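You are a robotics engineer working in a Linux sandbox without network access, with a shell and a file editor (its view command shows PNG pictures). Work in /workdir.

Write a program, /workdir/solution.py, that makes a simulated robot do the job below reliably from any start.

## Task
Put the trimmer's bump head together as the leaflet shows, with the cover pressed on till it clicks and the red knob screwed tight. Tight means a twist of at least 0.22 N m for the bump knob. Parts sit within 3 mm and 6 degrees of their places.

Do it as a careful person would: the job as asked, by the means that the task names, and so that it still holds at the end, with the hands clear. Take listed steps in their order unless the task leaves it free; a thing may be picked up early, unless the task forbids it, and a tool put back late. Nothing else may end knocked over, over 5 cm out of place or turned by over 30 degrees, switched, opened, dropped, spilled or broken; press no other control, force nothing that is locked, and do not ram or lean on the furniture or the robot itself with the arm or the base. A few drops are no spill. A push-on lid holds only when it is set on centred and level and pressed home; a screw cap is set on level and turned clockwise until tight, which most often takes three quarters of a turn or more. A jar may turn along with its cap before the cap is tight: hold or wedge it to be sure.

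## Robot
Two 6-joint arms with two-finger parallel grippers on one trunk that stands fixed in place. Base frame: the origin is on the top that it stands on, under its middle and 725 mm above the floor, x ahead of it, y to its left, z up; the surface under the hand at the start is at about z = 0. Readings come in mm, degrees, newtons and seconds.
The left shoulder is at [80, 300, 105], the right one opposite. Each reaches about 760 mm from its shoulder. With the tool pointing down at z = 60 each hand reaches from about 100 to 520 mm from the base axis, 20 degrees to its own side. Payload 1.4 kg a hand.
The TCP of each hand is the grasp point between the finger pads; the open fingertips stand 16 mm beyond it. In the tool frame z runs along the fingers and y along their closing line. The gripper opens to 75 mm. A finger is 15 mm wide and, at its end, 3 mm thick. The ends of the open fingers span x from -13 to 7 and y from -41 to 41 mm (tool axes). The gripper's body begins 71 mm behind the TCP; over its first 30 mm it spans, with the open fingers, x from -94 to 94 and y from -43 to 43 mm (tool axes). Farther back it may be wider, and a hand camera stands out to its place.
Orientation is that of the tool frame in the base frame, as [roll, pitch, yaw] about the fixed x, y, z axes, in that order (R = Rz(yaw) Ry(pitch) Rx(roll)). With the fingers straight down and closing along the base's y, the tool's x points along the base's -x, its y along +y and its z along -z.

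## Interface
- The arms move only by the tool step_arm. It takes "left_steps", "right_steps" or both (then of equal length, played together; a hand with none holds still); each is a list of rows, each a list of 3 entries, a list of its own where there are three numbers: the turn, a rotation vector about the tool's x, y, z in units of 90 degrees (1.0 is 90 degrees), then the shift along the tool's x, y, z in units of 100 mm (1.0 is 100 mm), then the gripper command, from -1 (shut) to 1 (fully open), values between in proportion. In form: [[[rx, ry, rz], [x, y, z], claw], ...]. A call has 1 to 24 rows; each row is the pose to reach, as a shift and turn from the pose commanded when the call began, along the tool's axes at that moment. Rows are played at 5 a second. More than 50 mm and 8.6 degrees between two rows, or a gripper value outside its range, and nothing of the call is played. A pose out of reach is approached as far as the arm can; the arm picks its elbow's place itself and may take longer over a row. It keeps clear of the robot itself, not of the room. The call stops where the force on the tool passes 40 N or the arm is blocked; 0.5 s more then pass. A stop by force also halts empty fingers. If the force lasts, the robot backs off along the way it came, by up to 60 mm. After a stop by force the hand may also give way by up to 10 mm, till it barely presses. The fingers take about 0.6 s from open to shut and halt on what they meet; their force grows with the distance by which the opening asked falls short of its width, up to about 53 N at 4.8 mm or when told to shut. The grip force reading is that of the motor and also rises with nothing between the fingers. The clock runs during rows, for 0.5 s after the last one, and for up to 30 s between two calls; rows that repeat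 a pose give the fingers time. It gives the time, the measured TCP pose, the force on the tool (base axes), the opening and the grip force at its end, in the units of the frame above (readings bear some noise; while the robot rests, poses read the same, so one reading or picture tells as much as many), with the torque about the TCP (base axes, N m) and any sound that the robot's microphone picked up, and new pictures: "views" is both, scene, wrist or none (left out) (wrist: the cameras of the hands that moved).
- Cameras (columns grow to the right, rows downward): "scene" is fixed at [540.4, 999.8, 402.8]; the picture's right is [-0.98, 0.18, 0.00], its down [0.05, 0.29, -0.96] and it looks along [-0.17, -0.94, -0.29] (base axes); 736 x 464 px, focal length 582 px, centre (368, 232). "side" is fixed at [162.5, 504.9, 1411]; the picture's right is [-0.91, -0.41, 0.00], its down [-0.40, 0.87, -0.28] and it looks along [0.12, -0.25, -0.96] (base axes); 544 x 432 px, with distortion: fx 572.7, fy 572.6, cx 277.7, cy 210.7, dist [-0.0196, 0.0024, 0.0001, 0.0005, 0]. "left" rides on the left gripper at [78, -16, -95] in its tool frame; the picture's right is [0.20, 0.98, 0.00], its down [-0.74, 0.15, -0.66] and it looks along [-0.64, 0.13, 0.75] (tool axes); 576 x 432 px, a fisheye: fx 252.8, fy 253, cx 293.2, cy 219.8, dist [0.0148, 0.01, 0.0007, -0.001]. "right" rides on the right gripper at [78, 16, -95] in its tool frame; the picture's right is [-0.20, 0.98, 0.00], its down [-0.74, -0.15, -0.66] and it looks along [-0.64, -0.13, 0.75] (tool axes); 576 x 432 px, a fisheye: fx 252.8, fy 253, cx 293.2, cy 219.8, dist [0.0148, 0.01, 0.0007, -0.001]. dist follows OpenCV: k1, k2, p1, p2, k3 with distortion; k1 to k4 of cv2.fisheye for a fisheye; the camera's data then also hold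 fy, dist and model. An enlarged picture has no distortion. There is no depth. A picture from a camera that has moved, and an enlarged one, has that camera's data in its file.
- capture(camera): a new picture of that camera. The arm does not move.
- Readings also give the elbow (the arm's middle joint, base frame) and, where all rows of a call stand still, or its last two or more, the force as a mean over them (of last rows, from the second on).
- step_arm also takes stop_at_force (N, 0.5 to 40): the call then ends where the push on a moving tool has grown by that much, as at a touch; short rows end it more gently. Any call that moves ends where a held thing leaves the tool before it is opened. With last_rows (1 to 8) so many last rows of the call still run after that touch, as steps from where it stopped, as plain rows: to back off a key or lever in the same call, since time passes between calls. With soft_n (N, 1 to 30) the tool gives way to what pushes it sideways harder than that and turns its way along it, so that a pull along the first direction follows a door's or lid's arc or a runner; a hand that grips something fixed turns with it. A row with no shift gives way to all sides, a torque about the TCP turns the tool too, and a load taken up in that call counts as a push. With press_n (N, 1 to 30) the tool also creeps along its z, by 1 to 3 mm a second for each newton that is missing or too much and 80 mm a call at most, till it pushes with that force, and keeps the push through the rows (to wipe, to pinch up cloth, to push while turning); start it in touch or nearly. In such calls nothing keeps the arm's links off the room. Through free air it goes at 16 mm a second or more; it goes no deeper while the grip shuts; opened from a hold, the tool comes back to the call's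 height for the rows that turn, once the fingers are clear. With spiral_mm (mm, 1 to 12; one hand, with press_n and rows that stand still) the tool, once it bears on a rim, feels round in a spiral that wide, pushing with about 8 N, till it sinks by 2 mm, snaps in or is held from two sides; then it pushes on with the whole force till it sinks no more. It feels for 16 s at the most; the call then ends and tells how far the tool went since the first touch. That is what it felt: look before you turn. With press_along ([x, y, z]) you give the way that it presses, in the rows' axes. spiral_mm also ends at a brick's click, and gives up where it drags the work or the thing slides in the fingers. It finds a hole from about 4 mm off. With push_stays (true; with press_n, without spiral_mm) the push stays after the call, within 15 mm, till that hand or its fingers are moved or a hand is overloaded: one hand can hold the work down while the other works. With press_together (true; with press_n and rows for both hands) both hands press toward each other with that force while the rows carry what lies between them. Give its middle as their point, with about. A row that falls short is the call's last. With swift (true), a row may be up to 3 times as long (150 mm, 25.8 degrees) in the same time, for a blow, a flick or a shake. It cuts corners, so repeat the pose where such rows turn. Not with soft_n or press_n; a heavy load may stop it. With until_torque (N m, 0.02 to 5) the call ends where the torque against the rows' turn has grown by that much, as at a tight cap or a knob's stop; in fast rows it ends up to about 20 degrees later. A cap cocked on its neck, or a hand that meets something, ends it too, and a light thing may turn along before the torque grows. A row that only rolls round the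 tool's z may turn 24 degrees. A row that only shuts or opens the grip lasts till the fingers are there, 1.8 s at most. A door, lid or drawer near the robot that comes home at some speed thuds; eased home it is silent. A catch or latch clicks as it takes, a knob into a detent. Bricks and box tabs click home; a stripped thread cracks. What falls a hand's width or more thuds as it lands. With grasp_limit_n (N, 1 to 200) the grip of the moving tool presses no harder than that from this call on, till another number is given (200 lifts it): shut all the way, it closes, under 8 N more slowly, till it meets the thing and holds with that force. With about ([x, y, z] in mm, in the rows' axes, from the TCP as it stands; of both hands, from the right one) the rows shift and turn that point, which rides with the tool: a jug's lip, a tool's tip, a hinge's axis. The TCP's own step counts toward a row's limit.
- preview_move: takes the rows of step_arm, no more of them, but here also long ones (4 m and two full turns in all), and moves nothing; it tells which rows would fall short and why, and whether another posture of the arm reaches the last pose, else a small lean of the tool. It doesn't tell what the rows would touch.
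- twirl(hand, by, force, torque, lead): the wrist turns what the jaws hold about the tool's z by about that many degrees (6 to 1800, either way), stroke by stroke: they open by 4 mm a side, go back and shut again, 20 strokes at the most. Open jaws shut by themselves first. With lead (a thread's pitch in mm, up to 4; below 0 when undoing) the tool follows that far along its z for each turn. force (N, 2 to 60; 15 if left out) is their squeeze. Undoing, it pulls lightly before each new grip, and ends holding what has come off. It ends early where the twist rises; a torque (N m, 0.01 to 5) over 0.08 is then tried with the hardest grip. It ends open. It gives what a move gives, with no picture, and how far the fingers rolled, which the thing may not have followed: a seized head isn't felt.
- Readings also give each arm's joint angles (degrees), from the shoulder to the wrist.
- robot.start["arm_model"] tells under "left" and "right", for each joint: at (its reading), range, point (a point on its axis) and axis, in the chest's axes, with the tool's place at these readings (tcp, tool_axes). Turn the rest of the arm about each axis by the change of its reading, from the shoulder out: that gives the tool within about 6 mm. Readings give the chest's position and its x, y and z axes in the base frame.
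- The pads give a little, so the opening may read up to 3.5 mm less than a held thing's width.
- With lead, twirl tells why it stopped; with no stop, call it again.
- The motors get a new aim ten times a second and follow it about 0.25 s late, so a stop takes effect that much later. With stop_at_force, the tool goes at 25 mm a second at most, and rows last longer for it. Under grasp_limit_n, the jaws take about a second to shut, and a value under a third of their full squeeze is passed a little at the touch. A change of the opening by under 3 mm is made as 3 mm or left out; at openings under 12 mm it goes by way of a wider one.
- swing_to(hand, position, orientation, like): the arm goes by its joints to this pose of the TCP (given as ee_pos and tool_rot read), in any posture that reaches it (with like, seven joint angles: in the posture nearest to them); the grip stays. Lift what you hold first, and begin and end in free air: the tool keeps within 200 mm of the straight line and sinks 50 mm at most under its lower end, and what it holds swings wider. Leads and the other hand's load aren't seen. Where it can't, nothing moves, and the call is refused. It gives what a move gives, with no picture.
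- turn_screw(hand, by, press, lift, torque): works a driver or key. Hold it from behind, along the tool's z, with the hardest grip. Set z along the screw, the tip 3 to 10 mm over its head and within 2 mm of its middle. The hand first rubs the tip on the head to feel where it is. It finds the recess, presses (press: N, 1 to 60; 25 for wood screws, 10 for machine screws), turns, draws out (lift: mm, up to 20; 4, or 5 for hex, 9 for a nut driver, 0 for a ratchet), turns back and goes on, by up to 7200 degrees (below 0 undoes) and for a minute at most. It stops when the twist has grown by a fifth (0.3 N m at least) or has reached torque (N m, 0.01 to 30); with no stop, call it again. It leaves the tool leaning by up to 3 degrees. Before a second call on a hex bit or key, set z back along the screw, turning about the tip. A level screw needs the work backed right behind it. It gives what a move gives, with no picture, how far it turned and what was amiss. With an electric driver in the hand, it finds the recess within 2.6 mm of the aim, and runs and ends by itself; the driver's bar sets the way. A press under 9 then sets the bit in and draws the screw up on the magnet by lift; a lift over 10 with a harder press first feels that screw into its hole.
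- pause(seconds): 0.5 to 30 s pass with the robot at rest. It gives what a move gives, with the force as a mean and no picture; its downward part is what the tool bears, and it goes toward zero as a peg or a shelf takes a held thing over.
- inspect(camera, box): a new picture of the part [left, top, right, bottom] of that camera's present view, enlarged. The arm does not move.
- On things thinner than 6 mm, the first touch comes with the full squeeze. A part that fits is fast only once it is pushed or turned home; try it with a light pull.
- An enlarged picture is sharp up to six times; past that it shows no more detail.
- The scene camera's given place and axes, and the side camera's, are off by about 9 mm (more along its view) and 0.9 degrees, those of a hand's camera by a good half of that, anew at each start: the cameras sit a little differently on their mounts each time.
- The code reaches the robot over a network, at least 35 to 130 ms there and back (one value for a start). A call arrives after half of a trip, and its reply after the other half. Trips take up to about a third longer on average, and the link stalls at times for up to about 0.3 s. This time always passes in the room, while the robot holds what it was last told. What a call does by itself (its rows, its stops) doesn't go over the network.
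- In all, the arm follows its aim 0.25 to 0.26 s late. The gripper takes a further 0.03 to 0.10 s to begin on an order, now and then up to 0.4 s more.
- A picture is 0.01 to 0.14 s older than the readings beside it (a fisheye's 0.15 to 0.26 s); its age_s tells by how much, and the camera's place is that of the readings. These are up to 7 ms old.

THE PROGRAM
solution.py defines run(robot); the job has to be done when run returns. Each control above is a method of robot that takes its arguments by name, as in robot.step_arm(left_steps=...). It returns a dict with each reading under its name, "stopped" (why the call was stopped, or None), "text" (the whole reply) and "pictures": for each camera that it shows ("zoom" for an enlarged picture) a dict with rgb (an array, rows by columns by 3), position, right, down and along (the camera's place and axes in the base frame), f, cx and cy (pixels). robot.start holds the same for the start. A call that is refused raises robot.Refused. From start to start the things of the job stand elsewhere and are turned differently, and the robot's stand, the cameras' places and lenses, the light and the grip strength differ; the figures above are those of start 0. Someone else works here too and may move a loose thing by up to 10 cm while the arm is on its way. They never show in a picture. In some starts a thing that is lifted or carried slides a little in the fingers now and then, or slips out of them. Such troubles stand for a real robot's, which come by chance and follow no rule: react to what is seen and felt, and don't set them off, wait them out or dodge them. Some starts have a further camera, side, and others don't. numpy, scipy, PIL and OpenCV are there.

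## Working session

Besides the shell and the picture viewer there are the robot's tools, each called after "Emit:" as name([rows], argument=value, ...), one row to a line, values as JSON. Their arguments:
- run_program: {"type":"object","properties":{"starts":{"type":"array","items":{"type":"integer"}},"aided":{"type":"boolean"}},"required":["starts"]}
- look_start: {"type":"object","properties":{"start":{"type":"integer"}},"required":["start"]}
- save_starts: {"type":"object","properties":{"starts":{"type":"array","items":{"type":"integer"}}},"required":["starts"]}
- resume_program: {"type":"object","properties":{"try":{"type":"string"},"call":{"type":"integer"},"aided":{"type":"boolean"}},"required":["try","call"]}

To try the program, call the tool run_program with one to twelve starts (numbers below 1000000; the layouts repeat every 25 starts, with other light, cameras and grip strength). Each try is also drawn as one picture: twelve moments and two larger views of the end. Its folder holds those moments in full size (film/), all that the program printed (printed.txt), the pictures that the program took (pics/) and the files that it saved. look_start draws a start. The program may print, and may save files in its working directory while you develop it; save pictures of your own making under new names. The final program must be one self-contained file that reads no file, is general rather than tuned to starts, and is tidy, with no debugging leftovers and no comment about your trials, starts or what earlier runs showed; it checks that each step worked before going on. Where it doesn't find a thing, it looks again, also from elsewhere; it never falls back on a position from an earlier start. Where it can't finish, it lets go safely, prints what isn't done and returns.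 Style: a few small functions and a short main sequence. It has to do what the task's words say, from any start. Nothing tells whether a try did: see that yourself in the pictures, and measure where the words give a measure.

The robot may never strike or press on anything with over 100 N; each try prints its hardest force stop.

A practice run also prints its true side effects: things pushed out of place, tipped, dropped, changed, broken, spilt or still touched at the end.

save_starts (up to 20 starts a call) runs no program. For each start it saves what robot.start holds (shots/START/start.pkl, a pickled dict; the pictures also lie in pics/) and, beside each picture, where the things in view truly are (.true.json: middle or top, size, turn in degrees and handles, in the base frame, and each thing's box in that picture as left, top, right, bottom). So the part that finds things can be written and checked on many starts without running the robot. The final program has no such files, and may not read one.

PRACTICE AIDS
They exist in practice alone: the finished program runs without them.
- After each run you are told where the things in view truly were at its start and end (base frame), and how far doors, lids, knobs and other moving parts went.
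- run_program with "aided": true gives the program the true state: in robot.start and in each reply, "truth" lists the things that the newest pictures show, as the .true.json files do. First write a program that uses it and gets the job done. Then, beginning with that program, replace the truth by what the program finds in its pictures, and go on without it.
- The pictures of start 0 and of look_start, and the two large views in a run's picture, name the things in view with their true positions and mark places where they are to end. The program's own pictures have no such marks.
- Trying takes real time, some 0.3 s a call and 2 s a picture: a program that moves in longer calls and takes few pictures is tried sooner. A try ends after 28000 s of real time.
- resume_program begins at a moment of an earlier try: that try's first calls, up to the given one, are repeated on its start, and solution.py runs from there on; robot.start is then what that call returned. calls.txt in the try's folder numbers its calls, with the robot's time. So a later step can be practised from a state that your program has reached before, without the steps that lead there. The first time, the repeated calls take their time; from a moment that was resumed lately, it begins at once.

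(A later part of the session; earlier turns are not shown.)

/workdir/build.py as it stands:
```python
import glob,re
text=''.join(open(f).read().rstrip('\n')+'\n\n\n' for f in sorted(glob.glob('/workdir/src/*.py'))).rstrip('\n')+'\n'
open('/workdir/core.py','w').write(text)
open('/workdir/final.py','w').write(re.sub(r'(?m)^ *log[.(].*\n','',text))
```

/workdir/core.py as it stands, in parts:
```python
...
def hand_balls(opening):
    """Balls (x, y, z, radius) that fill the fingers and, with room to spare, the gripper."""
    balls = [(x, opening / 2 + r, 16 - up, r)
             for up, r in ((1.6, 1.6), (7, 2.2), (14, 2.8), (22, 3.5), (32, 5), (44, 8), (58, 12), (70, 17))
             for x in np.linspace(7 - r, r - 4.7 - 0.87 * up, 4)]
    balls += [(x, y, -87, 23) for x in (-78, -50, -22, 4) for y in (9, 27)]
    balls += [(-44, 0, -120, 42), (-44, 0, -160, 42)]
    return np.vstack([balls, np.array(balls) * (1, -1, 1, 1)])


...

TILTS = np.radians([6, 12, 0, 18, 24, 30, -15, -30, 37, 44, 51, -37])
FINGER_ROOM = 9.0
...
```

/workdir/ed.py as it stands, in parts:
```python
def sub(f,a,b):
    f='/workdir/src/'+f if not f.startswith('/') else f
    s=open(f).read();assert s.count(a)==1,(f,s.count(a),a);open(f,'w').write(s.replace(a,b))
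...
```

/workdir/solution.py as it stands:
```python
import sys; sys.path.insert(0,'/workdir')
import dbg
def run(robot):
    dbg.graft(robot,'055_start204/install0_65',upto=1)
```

View /workdir/runs/059_start204/film.png

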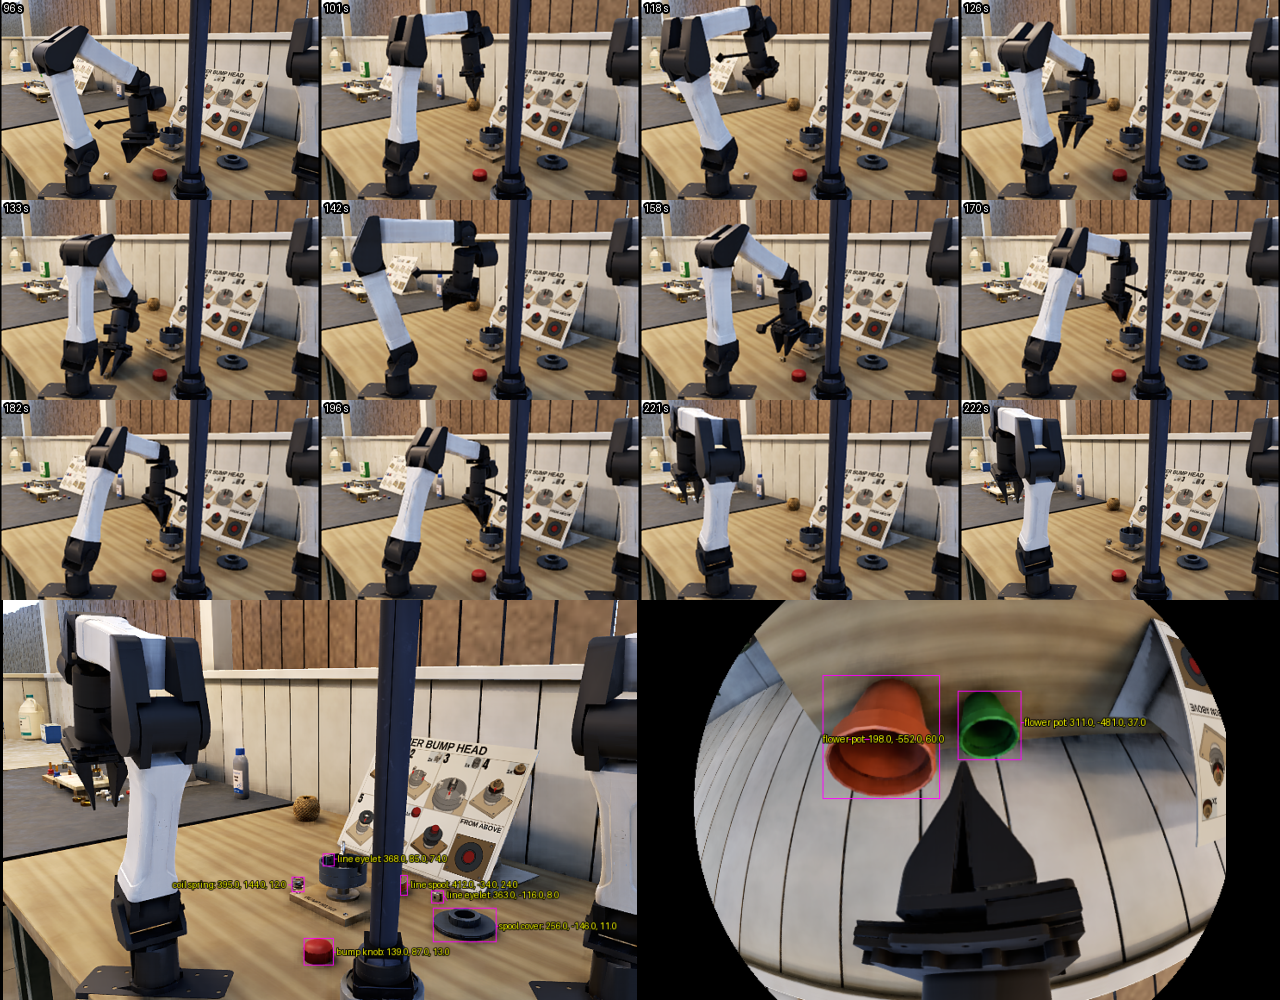

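```bash
cd /workdir && python3 - <<'E'
from ed import *
sub('g_plan.py','-15, -30, 37, 44, 51, -37])','-15, -30, 37, 44, 51])')
sub('b_shapes.py','''    balls += [(x, y, -87, 23) for x in (-78, -50, -22, 4) for y in (9, 27)]
''','''    balls += [(x, y, -87, 23) for x in (-78, -50, -22, 4) for y in (9, 27)] + [(-84, y, -66, 15) for y in (8, 26)]
''')
E
python3 build.py
export OMP_NUM_THREADS=1 OPENBLAS_NUM_THREADS=1
(timeout 560 python3 t19.py $(seq 0 24) > tmp/p_new.txt 2>&1; timeout 300 python3 t42.py 1 50 150 > tmp/a1.txt 2>&1 ) &
mkdir -p tmp/old && cp tmp/core_before.py tmp/old/core.py && cp t19.py dbg.py tmp/old/ && timeout 560 python3 tmp/old/t19.py $(seq 0 24) > tmp/p_old.txt 2>&1; wait
diff <(cut -d' ' -f1,3- tmp/p_old.txt) <(cut -d' ' -f1,3- tmp/p_new.txt); wc -l tmp/p_*.txt; cat tmp/a1.txt
```

```text
17c17
< 16 eyeL t6 w18 o-37/7 | eyeR t37 w12 o59/91 ->(160,-60) | eyeR t6 w18 o0/-80 | sprR t6 w22 o-5/2 | spoR t12 w29 o0/2 | covR t6 w50 o0/2 | knoR t6 w41 o0/2 sw189
---
> 16 eyeL t6 w18 o-37/7 | eyeR t44 w12 o60/57 ->(160,-60) | eyeR t6 w18 o-34/-80 | sprR t6 w22 o-5/2 | spoR t12 w29 o0/2 | covR t6 w50 o-74/2 | knoR t6 w41 o0/2 sw189
22c22
< 21 eyeL t6 w18 o-53/72 | eyeL t6 w18 o40/84 | sprL t18 w22 o-3/-11 | spoL t12 w29 o37/-11 | covR t6 w50 o-6/-1 ->(280,-60) | covL t12 w50 o0/3 | knoL t6 w41 o3/3 sw189
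---
> 21 eyeL t6 w18 o-53/72 | eyeL t6 w18 o40/84 | sprL t18 w22 o-3/-11 | spoL t12 w29 o37/-11 | covR t6 w50 o-6/-1 ->(280,-60) | covL t12 w50 o0/3 | knoL t6 w41 o-11/3 sw189
  25 tmp/p_new.txt
  25 tmp/p_old.txt
  50 total
[('neg', 2), ('ok', 48)]
```

```bash
cd /workdir && export OMP_NUM_THREADS=1 OPENBLAS_NUM_THREADS=1; cp t38.py t42.py tmp/old/
(timeout 570 python3 t38.py 5 45 110 > tmp/b_new.txt 2>&1 ) &
timeout 570 python3 tmp/old/t38.py 5 45 110 > tmp/b_old.txt 2>&1; wait; tail -n 20 tmp/b_old.txt tmp/b_new.txt; cp final.py solution.py; diff <(git diff --no-index --stat /dev/null /dev/null) /dev/null; diff runs/054_start204/solution.py solution.py
```

```text
==> tmp/b_old.txt <==
[(('cov', 'ok'), 20), (('eye', 'ok'), 31), (('eye', 'tight'), 2), (('kno', 'ok'), 13), (('spo', 'ok'), 21), (('spr', 'ok'), 23)]

==> tmp/b_new.txt <==
[(('cov', 'ok'), 20), (('eye', 'ok'), 31), (('eye', 'tight'), 2), (('kno', 'ok'), 13), (('spo', 'ok'), 21), (('spr', 'ok'), 23)]
214c214
<     balls += [(x, y, -87, 23) for x in (-78, -50, -22, 4) for y in (9, 27)]
---
>     balls += [(x, y, -87, 23) for x in (-78, -50, -22, 4) for y in (9, 27)] + [(-84, y, -66, 15) for y in (8, 26)]
933c933
< TILTS = np.radians([6, 12, 0, 18, 24, 30, 37, 44, 51])
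---
> TILTS = np.radians([6, 12, 0, 18, 24, 30, -15, -30, 37, 44, 51])
965c965
<             place[2] = tip - carry(tool, (7, 0, 16))[2]
---
>             place[2] = tip - carry(tool, [(7, 0, 16), (-4.5, 0, 16)])[:, 2].min()
1138c1138,1139
<     arm.glide(part.pose @ grasp.tool)
---
>     if not arm.glide(part.pose @ grasp.tool) and np.linalg.norm(gap(arm.hand(), part.pose @ grasp.tool)[:3]) > 6:
>         raise Failed(f"the hand can't get down to the {part.kind.name}")bash: git: command not found
```

Emit:
run_program(starts=[212,213,214,215,216,217,218,219,220,221,222,223], aided=false)

```text
start 212: the program ran to its end; ended at 662 s after 391 calls; force stops 0; side effects: none; picture: runs/060_start212/film.png
truly, at the start (base frame, mm): line eyelet middle [473.0, 376.0, 8.0], turned 137.0 degrees; line eyelet middle [375.0, 104.0, 8.0], turned 163.0 degrees; coil spring middle [468.0, 159.0, 12.0], turned -112.0 degrees; line spool middle [368.0, 218.0, 24.0], turned 53.0 degrees; spool cover middle [300.0, -62.0, 11.0], turned -41.0 degrees; bump knob middle [188.0, -94.0, 13.0], turned 96.0 degrees; flower pot middle [240.0, -410.0, 37.0], turned -135.0 degrees; flower pot middle [127.0, -481.0, 60.0], turned -135.0 degrees; leaflet middle [516.0, -89.0, 133.0], turned -136.0 degrees
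truly, at the end (base frame, mm): line eyelet middle [297.0, 155.0, 74.0], turned -135.0 degrees; line eyelet middle [240.0, 99.0, 74.0], turned -135.0 degrees; coil spring middle [270.0, 127.0, 62.0], turned -138.0 degrees; line spool middle [269.0, 127.0, 78.0], turned 46.0 degrees; spool cover middle [269.0, 127.0, 87.0], turned -54.0 degrees; bump knob middle [269.0, 127.0, 114.0], turned 133.0 degrees; flower pot middle [240.0, -410.0, 37.0], turned -135.0 degrees; flower pot middle [127.0, -481.0, 60.0], turned -135.0 degrees; leaflet middle [516.0, -89.0, 133.0], turned -136.0 degrees
The bump head is assembled.

start 213: the program ran to its end; ended at 623 s after 340 calls; force stops 0; side effects: none; picture: runs/060_start213/film.png
truly, at the start (base frame, mm): line eyelet middle [366.0, 86.0, 8.0], turned 128.0 degrees; line eyelet middle [330.0, 72.0, 8.0], turned 88.0 degrees; coil spring middle [233.0, 46.0, 12.0], turned 142.0 degrees; line spool middle [194.0, -168.0, 24.0], turned -102.0 degrees; spool cover middle [527.0, -275.0, 11.0], turned 117.0 degrees; bump knob middle [307.0, -252.0, 13.0], turned 23.0 degrees; leaflet middle [524.0, 166.0, 133.0], turned -59.0 degrees; twine ball middle [212.0, 537.0, 34.0], turned -45.0 degrees
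truly, at the end (base frame, mm): line eyelet middle [361.0, -78.0, 74.0], turned 135.0 degrees; line eyelet middle [304.0, -22.0, 74.0], turned 135.0 degrees; coil spring middle [333.0, -48.0, 62.0], turned 129.0 degrees; line spool middle [332.0, -49.0, 78.0], turned -135.0 degrees; spool cover middle [332.0, -49.0, 87.0], turned 163.0 degrees; bump knob middle [332.0, -50.0, 114.0], turned 60.0 degrees; twine ball middle [212.0, 537.0, 34.0], turned -45.0 degrees; leaflet middle [524.0, 166.0, 133.0], turned -59.0 degrees
The bump head is assembled.

start 214: the program ran to its end; ended at 680 s after 375 calls; force stops 0; side effects: none; picture: runs/060_start214/film.png
truly, at the start (base frame, mm): line eyelet middle [412.0, 87.0, 8.0], turned -114.0 degrees; line eyelet middle [266.0, 406.0, 8.0], turned -15.0 degrees; coil spring middle [271.0, 62.0, 12.0], turned 179.0 degrees; line spool middle [562.0, 1.0, 24.0], turned -118.0 degrees; spool cover middle [303.0, -140.0, 11.0], turned 70.0 degrees; bump knob middle [385.0, 27.0, 13.0], turned -146.0 degrees; leaflet middle [635.0, 287.0, 133.0], turned -93.0 degrees; flower pot middle [680.0, -350.0, 60.0], turned -90.0 degrees; flower pot middle [710.0, -220.0, 37.0], turned -90.0 degrees
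truly, at the end (base frame, mm): line eyelet middle [350.0, 220.0, 74.0], turned -92.0 degrees; line eyelet middle [350.0, 140.0, 74.0], turned -90.0 degrees; coil spring middle [351.0, 180.0, 62.0], turned -134.0 degrees; line spool middle [350.0, 180.0, 78.0], turned 179.0 degrees; spool cover middle [350.0, 180.0, 87.0], turned 115.0 degrees; bump knob middle [350.0, 180.0, 114.0], turned 153.0 degrees
Trying again: the knob isn't where it was.
The bump head is assembled.

start 215: the program ran to its end; ended at 595 s after 325 calls; force stops 0; side effects: none; picture: runs/060_start215/film.png
truly, at the start (base frame, mm): line eyelet middle [218.0, 199.0, 8.0], turned 67.0 degrees; line eyelet middle [471.0, 179.0, 8.0], turned 169.0 degrees; coil spring middle [531.0, 189.0, 12.0], turned -46.0 degrees; line spool middle [258.0, 132.0, 24.0], turned 137.0 degrees; spool cover middle [211.0, -85.0, 11.0], turned 119.0 degrees; bump knob middle [507.0, 79.0, 13.0], turned 137.0 degrees; flower pot middle [346.0, -445.0, 37.0], turned -135.0 degrees; flower pot middle [233.0, -516.0, 60.0], turned -135.0 degrees; leaflet middle [603.0, -115.0, 133.0], turned -131.0 degrees
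truly, at the end (base frame, mm): line eyelet middle [403.0, 120.0, 74.0], turned -133.0 degrees; line eyelet middle [346.0, 64.0, 74.0], turned -135.0 degrees; coil spring middle [376.0, 92.0, 62.0], turned -16.0 degrees; line spool middle [375.0, 92.0, 78.0], turned 134.0 degrees; spool cover middle [375.0, 92.0, 87.0], turned 163.0 degrees; bump knob middle [375.0, 92.0, 114.0], turned 168.0 degrees; flower pot middle [233.0, -516.0, 60.0], turned -135.0 degrees; flower pot middle [346.0, -445.0, 37.0], turned -135.0 degrees
The bump head is assembled.

start 216: the program ran to its end; ended at 662 s after 384 calls; force stops 0; side effects: none; picture: runs/060_start216/film.png
truly, at the start (base frame, mm): line eyelet middle [223.0, 179.0, 8.0], turned 106.0 degrees; line eyelet middle [74.0, -59.0, 8.0], turned -125.0 degrees; coil spring middle [367.0, 34.0, 12.0], turned 132.0 degrees; line spool middle [494.0, -219.0, 24.0], turned 11.0 degrees; spool cover middle [245.0, -139.0, 11.0], turned 72.0 degrees; bump knob middle [184.0, 49.0, 13.0], turned -19.0 degrees; leaflet middle [533.0, 173.0, 133.0], turned -47.0 degrees; twine ball middle [212.0, 537.0, 34.0], turned -45.0 degrees
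truly, at the end (base frame, mm): line eyelet middle [360.0, -77.0, 74.0], turned 135.0 degrees; line eyelet middle [304.0, -21.0, 74.0], turned -46.0 degrees; coil spring middle [333.0, -49.0, 62.0], turned 134.0 degrees; line spool middle [333.0, -49.0, 78.0], turned 45.0 degrees; spool cover middle [332.0, -49.0, 87.0], turned 163.0 degrees; bump knob middle [332.0, -49.0, 114.0], turned -40.0 degrees; leaflet middle [533.0, 173.0, 133.0], turned -47.0 degrees
The bump head is assembled.

start 217: the program ran to its end; ended at 576 s after 322 calls; force stops 0; side effects: none; picture: runs/060_start217/film.png
truly, at the start (base frame, mm): line eyelet middle [542.0, 319.0, 8.0], turned -90.0 degrees; line eyelet middle [450.0, 266.0, 8.0], turned 44.0 degrees; coil spring middle [596.0, 290.0, 12.0], turned -109.0 degrees; line spool middle [299.0, 288.0, 24.0], turned -1.0 degrees; spool cover middle [225.0, 172.0, 11.0], turned -15.0 degrees; bump knob middle [290.0, 16.0, 13.0], turned 81.0 degrees; flower pot middle [346.0, -375.0, 37.0], turned -135.0 degrees; flower pot middle [233.0, -445.0, 60.0], turned -135.0 degrees; leaflet middle [503.0, -131.0, 133.0], turned -145.0 degrees
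truly, at the end (base frame, mm): line eyelet middle [347.0, 134.0, 74.0], turned -135.0 degrees; line eyelet middle [403.0, 191.0, 74.0], turned 45.0 degrees; coil spring middle [375.0, 163.0, 62.0], turned -155.0 degrees; line spool middle [375.0, 163.0, 78.0], turned -45.0 degrees; spool cover middle [375.0, 163.0, 87.0], turned -15.0 degrees; bump knob middle [375.0, 163.0, 114.0], turned 104.0 degrees; flower pot middle [233.0, -445.0, 60.0], turned -135.0 degrees; flower pot middle [346.0, -375.0, 37.0], turned -135.0 degrees; leaflet middle [503.0, -131.0, 133.0], turned -145.0 degrees
The bump head is assembled.

start 218: the program ran to its end; ended at 735 s after 405 calls; force stops 0; side effects: none; picture: runs/060_start218/film.png
truly, at the start (base frame, mm): line eyelet middle [260.0, 176.0, 8.0], turned -158.0 degrees; line eyelet middle [262.0, -84.0, 8.0], turned 65.0 degrees; coil spring middle [421.0, 34.0, 12.0], turned 125.0 degrees; line spool middle [322.0, -277.0, 24.0], turned -83.0 degrees; spool cover middle [492.0, -353.0, 11.0], turned -61.0 degrees; bump knob middle [596.0, -229.0, 13.0], turned 168.0 degrees; twine ball middle [283.0, 467.0, 34.0], turned -45.0 degrees; leaflet middle [567.0, 103.0, 133.0], turned -52.0 degrees
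truly, at the end (base frame, mm): line eyelet middle [431.0, -149.0, 74.0], turned 136.0 degrees; line eyelet middle [375.0, -92.0, 74.0], turned -45.0 degrees; coil spring middle [403.0, -120.0, 62.0], turned 134.0 degrees; line spool middle [403.0, -120.0, 78.0], turned -46.0 degrees; spool cover middle [403.0, -120.0, 87.0], turned -17.0 degrees; bump knob middle [403.0, -120.0, 114.0], turned -156.0 degrees; twine ball middle [283.0, 467.0, 34.0], turned -45.0 degrees; chrome polish bottle middle [35.0, 742.0, 85.0], turned -45.0 degrees
Trying again: the eyelet isn't where it was.
Trying again: the cover has slipped out.
The bump head is assembled.

start 219: the program ran to its end; ended at 650 s after 367 calls; force stops 0; side effects: none; picture: runs/060_start219/film.png
truly, at the start (base frame, mm): line eyelet middle [537.0, 170.0, 8.0], turned 63.0 degrees; line eyelet middle [358.0, 358.0, 8.0], turned -7.0 degrees; coil spring middle [418.0, 265.0, 12.0], turned 1.0 degrees; line spool middle [158.0, 73.0, 24.0], turned -92.0 degrees; spool cover middle [230.0, -192.0, 11.0], turned 148.0 degrees; bump knob middle [506.0, 222.0, 13.0], turned -53.0 degrees; flower pot middle [346.0, -375.0, 37.0], turned -135.0 degrees; flower pot middle [233.0, -445.0, 60.0], turned -135.0 degrees; leaflet middle [653.0, 12.0, 133.0], turned -138.0 degrees
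truly, at the end (base frame, mm): line eyelet middle [347.0, 134.0, 74.0], turned 45.0 degrees; line eyelet middle [403.0, 191.0, 74.0], turned 46.0 degrees; coil spring middle [375.0, 163.0, 62.0], turned -44.0 degrees; line spool middle [375.0, 163.0, 78.0], turned -45.0 degrees; spool cover middle [375.0, 163.0, 87.0], turned -167.0 degrees; bump knob middle [375.0, 163.0, 114.0], turned -61.0 degrees; flower pot middle [233.0, -445.0, 60.0], turned -135.0 degrees; flower pot middle [346.0, -375.0, 37.0], turned -135.0 degrees
The bump head is assembled.

start 220: the program ran to its end; ended at 697 s after 377 calls; force stops 0; side effects: none; picture: runs/060_start220/film.png
truly, at the start (base frame, mm): line eyelet middle [467.0, 312.0, 8.0], turned 23.0 degrees; line eyelet middle [322.0, 40.0, 8.0], turned 110.0 degrees; coil spring middle [459.0, 212.0, 12.0], turned -34.0 degrees; line spool middle [308.0, 403.0, 24.0], turned -18.0 degrees; spool cover middle [389.0, -158.0, 11.0], turned -17.0 degrees; bump knob middle [241.0, 2.0, 13.0], turned -142.0 degrees; flower pot middle [346.0, -375.0, 37.0], turned -135.0 degrees; flower pot middle [233.0, -445.0, 60.0], turned -135.0 degrees; leaflet middle [633.0, 50.0, 133.0], turned -121.0 degrees
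truly, at the end (base frame, mm): line eyelet middle [347.0, 134.0, 74.0], turned 45.0 degrees; line eyelet middle [403.0, 191.0, 74.0], turned -135.0 degrees; coil spring middle [375.0, 162.0, 62.0], turned -124.0 degrees; line spool middle [375.0, 162.0, 78.0], turned -45.0 degrees; spool cover middle [375.0, 163.0, 87.0], turned -17.0 degrees; bump knob middle [375.0, 163.0, 114.0], turned -106.0 degrees; flower pot middle [233.0, -445.0, 60.0], turned -135.0 degrees; flower pot middle [346.0, -375.0, 37.0], turned -135.0 degrees
The bump head is assembled.

start 221: the program ran to its end; ended at 699 s after 379 calls; force stops 0; side effects: none; picture: runs/060_start221/film.png
truly, at the start (base frame, mm): line eyelet middle [494.0, 142.0, 8.0], turned 107.0 degrees; line eyelet middle [476.0, 259.0, 8.0], turned 35.0 degrees; coil spring middle [316.0, 142.0, 12.0], turned 55.0 degrees; line spool middle [275.0, 266.0, 24.0], turned 28.0 degrees; spool cover middle [254.0, -214.0, 11.0], turned 92.0 degrees; bump knob middle [239.0, 106.0, 13.0], turned -119.0 degrees; flower pot middle [346.0, -445.0, 37.0], turned -135.0 degrees; flower pot middle [233.0, -516.0, 60.0], turned -135.0 degrees; leaflet middle [683.0, -27.0, 133.0], turned -143.0 degrees
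truly, at the end (base frame, mm): line eyelet middle [403.0, 121.0, 74.0], turned -136.0 degrees; line eyelet middle [346.0, 64.0, 74.0], turned 44.0 degrees; coil spring middle [376.0, 92.0, 62.0], turned 55.0 degrees; line spool middle [375.0, 92.0, 78.0], turned -45.0 degrees; spool cover middle [375.0, 92.0, 87.0], turned 137.0 degrees; bump knob middle [375.0, 92.0, 114.0], turned -94.0 degrees; flower pot middle [233.0, -516.0, 60.0], turned -135.0 degrees; flower pot middle [346.0, -445.0, 37.0], turned -135.0 degrees
The bump head is assembled.

start 222: the program ran to its end; ended at 678 s after 365 calls; force stops 0; side effects: none; picture: runs/060_start222/film.png
truly, at the start (base frame, mm): line eyelet middle [272.0, 89.0, 8.0], turned -148.0 degrees; line eyelet middle [18.0, 164.0, 8.0], turned -15.0 degrees; coil spring middle [222.0, -6.0, 12.0], turned -62.0 degrees; line spool middle [664.0, 75.0, 24.0], turned -77.0 degrees; spool cover middle [543.0, 79.0, 11.0], turned -98.0 degrees; bump knob middle [203.0, 187.0, 13.0], turned 136.0 degrees; leaflet middle [451.0, 374.0, 133.0], turned -6.0 degrees; flower pot middle [770.0, 460.0, 37.0], turned 0.0 degrees
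truly, at the end (base frame, mm): line eyelet middle [330.0, 99.0, 74.0], turned 0.0 degrees; line eyelet middle [410.0, 100.0, 74.0], turned 178.0 degrees; coil spring middle [371.0, 101.0, 62.0], turned -1.0 degrees; line spool middle [370.0, 100.0, 78.0], turned 0.0 degrees; spool cover middle [370.0, 100.0, 87.0], turned -87.0 degrees; bump knob middle [370.0, 100.0, 114.0], turned 157.0 degrees; leaflet middle [451.0, 374.0, 133.0], turned -6.0 degrees
Trying again: the spool has slid in the fingers.
The bump head is assembled.

start 223: the program ran to its end; ended at 710 s after 429 calls; force stops 0; side effects: none; picture: runs/060_start223/film.png
truly, at the start (base frame, mm): line eyelet middle [171.0, -22.0, 8.0], turned 100.0 degrees; line eyelet middle [358.0, -84.0, 8.0], turned -2.0 degrees; coil spring middle [442.0, 135.0, 12.0], turned -117.0 degrees; line spool middle [238.0, 66.0, 24.0], turned -46.0 degrees; spool cover middle [489.0, -250.0, 11.0], turned -13.0 degrees; bump knob middle [259.0, -154.0, 13.0], turned 148.0 degrees; leaflet middle [604.0, 181.0, 133.0], turned -82.0 degrees; flower pot middle [710.0, -320.0, 37.0], turned -90.0 degrees; flower pot middle [680.0, -450.0, 60.0], turned -90.0 degrees; twine ball middle [680.0, 580.0, 34.0], turned -90.0 degrees
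truly, at the end (base frame, mm): line eyelet middle [350.0, 120.0, 74.0], turned 90.0 degrees; line eyelet middle [350.0, 40.0, 74.0], turned -89.0 degrees; coil spring middle [350.0, 80.0, 62.0], turned -118.0 degrees; line spool middle [350.0, 80.0, 78.0], turned 0.0 degrees; spool cover middle [350.0, 80.0, 87.0], turned 32.0 degrees; bump knob middle [350.0, 80.0, 114.0], turned -172.0 degrees
The bump head is assembled.
```

View /workdir/runs/060_start218/film.png

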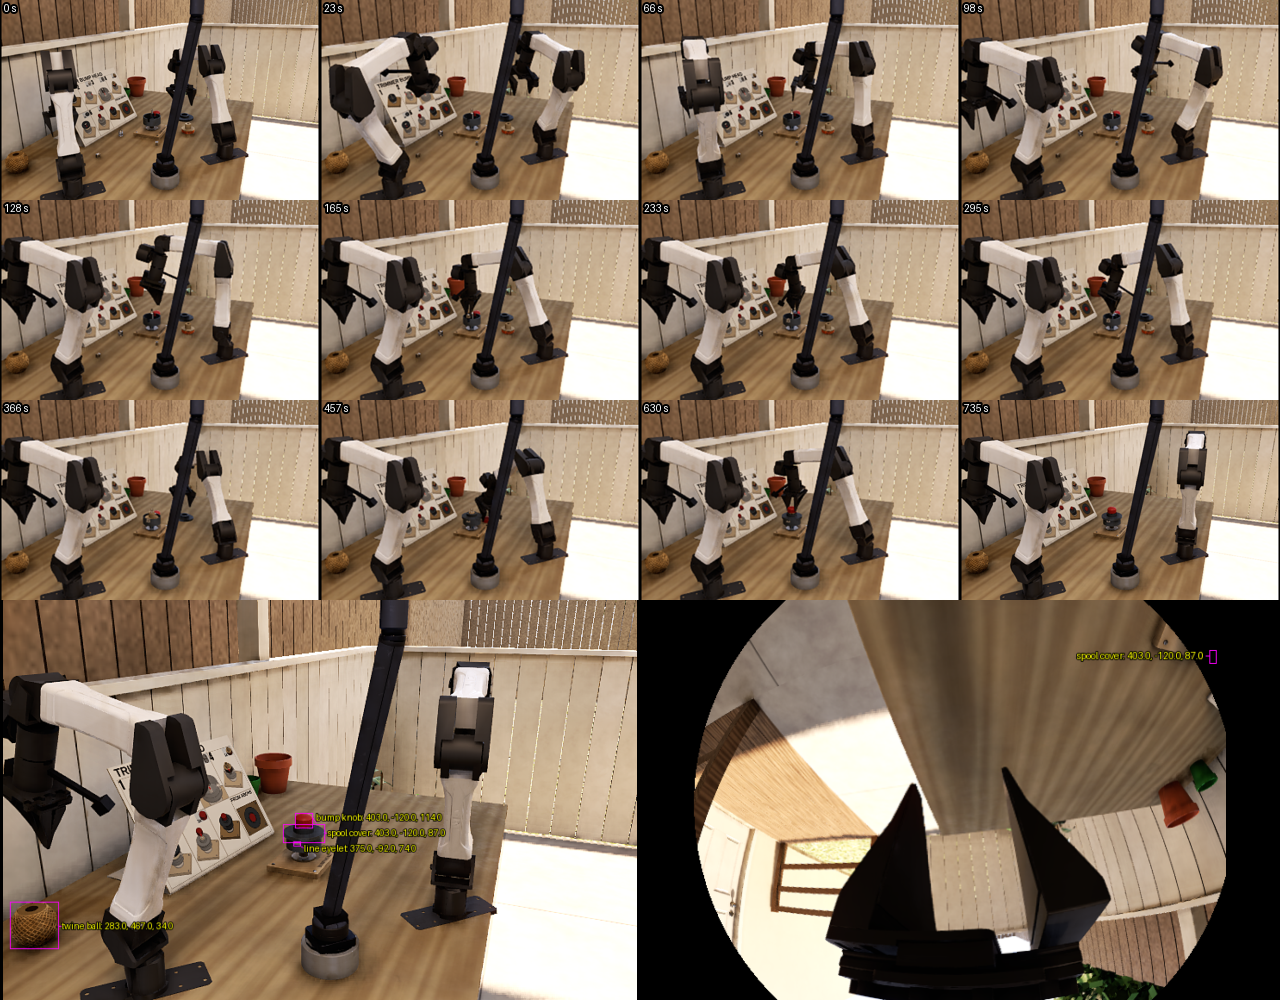

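View /workdir/runs/060_start222/film.png

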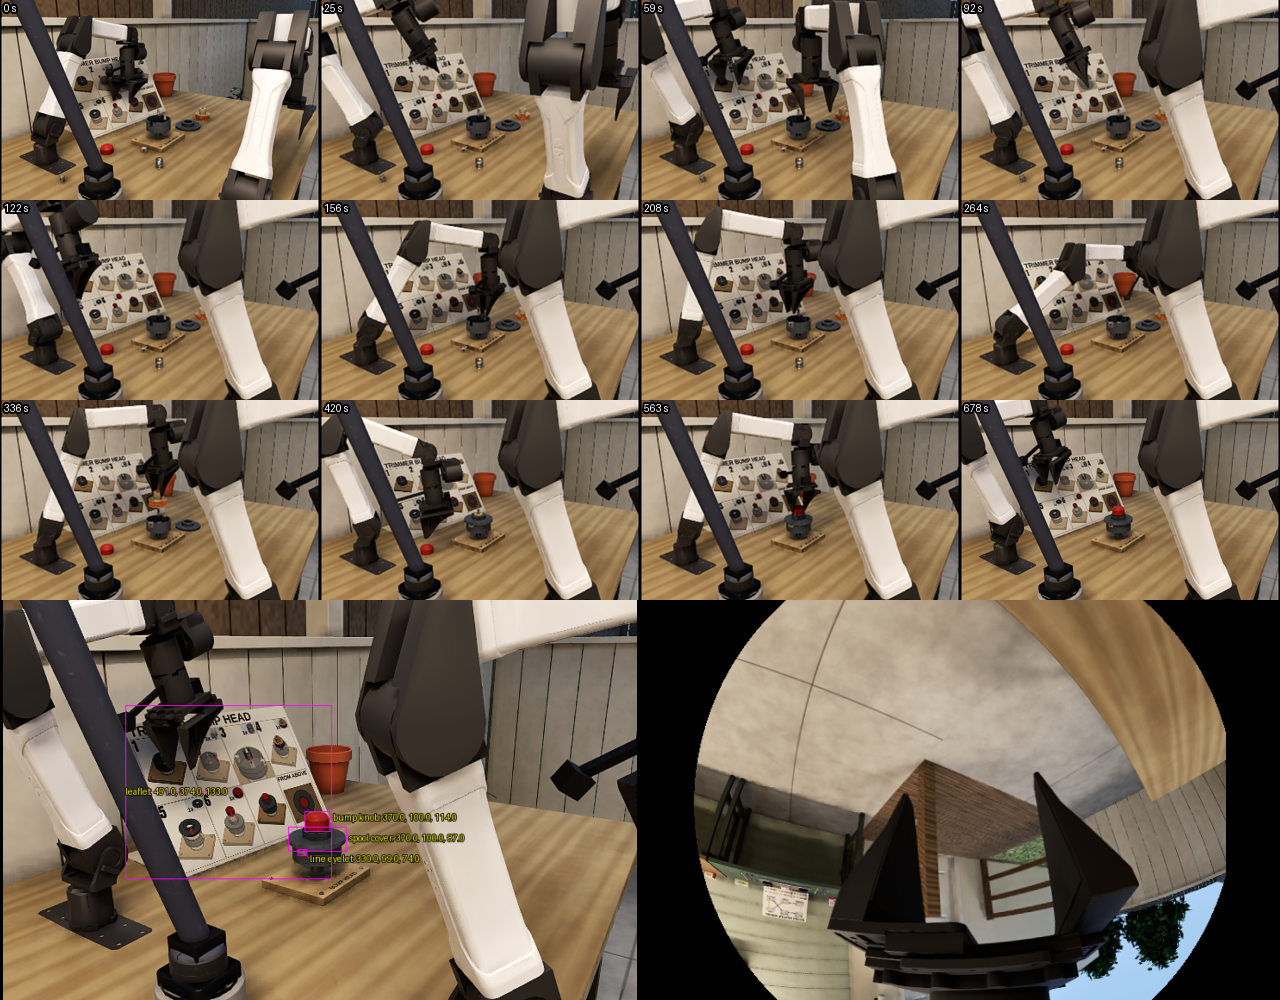

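```bash
cd /workdir && cmp solution.py final.py && cmp solution.py runs/060_start223/solution.py && echo "solution.py is the tested file"; grep -nE "open\(|pickle|import dbg|truth|log\(|imwrite|sys\.path" solution.py; grep -n "print(" solution.py; cat runs/060_start218/printed.txt
```

```text
solution.py is the tested file
312:            smooth = cv2.GaussianBlur(np.log(self.rgb.astype(np.float32) + 25), (0, 0), blur)
1478:            print(f"Trying again: {mishap}.")
1496:        print("The bump head is assembled.")
1498:        print(f"Stopped: {trouble}. Not done:", ", ".join(part.kind.name for part in scene.parts if not part.home))
1504:        print(f"The hands couldn't be drawn back: {trouble}.")
Trying again: the eyelet isn't where it was.
Trying again: the cover has slipped out.
The bump head is assembled.
```

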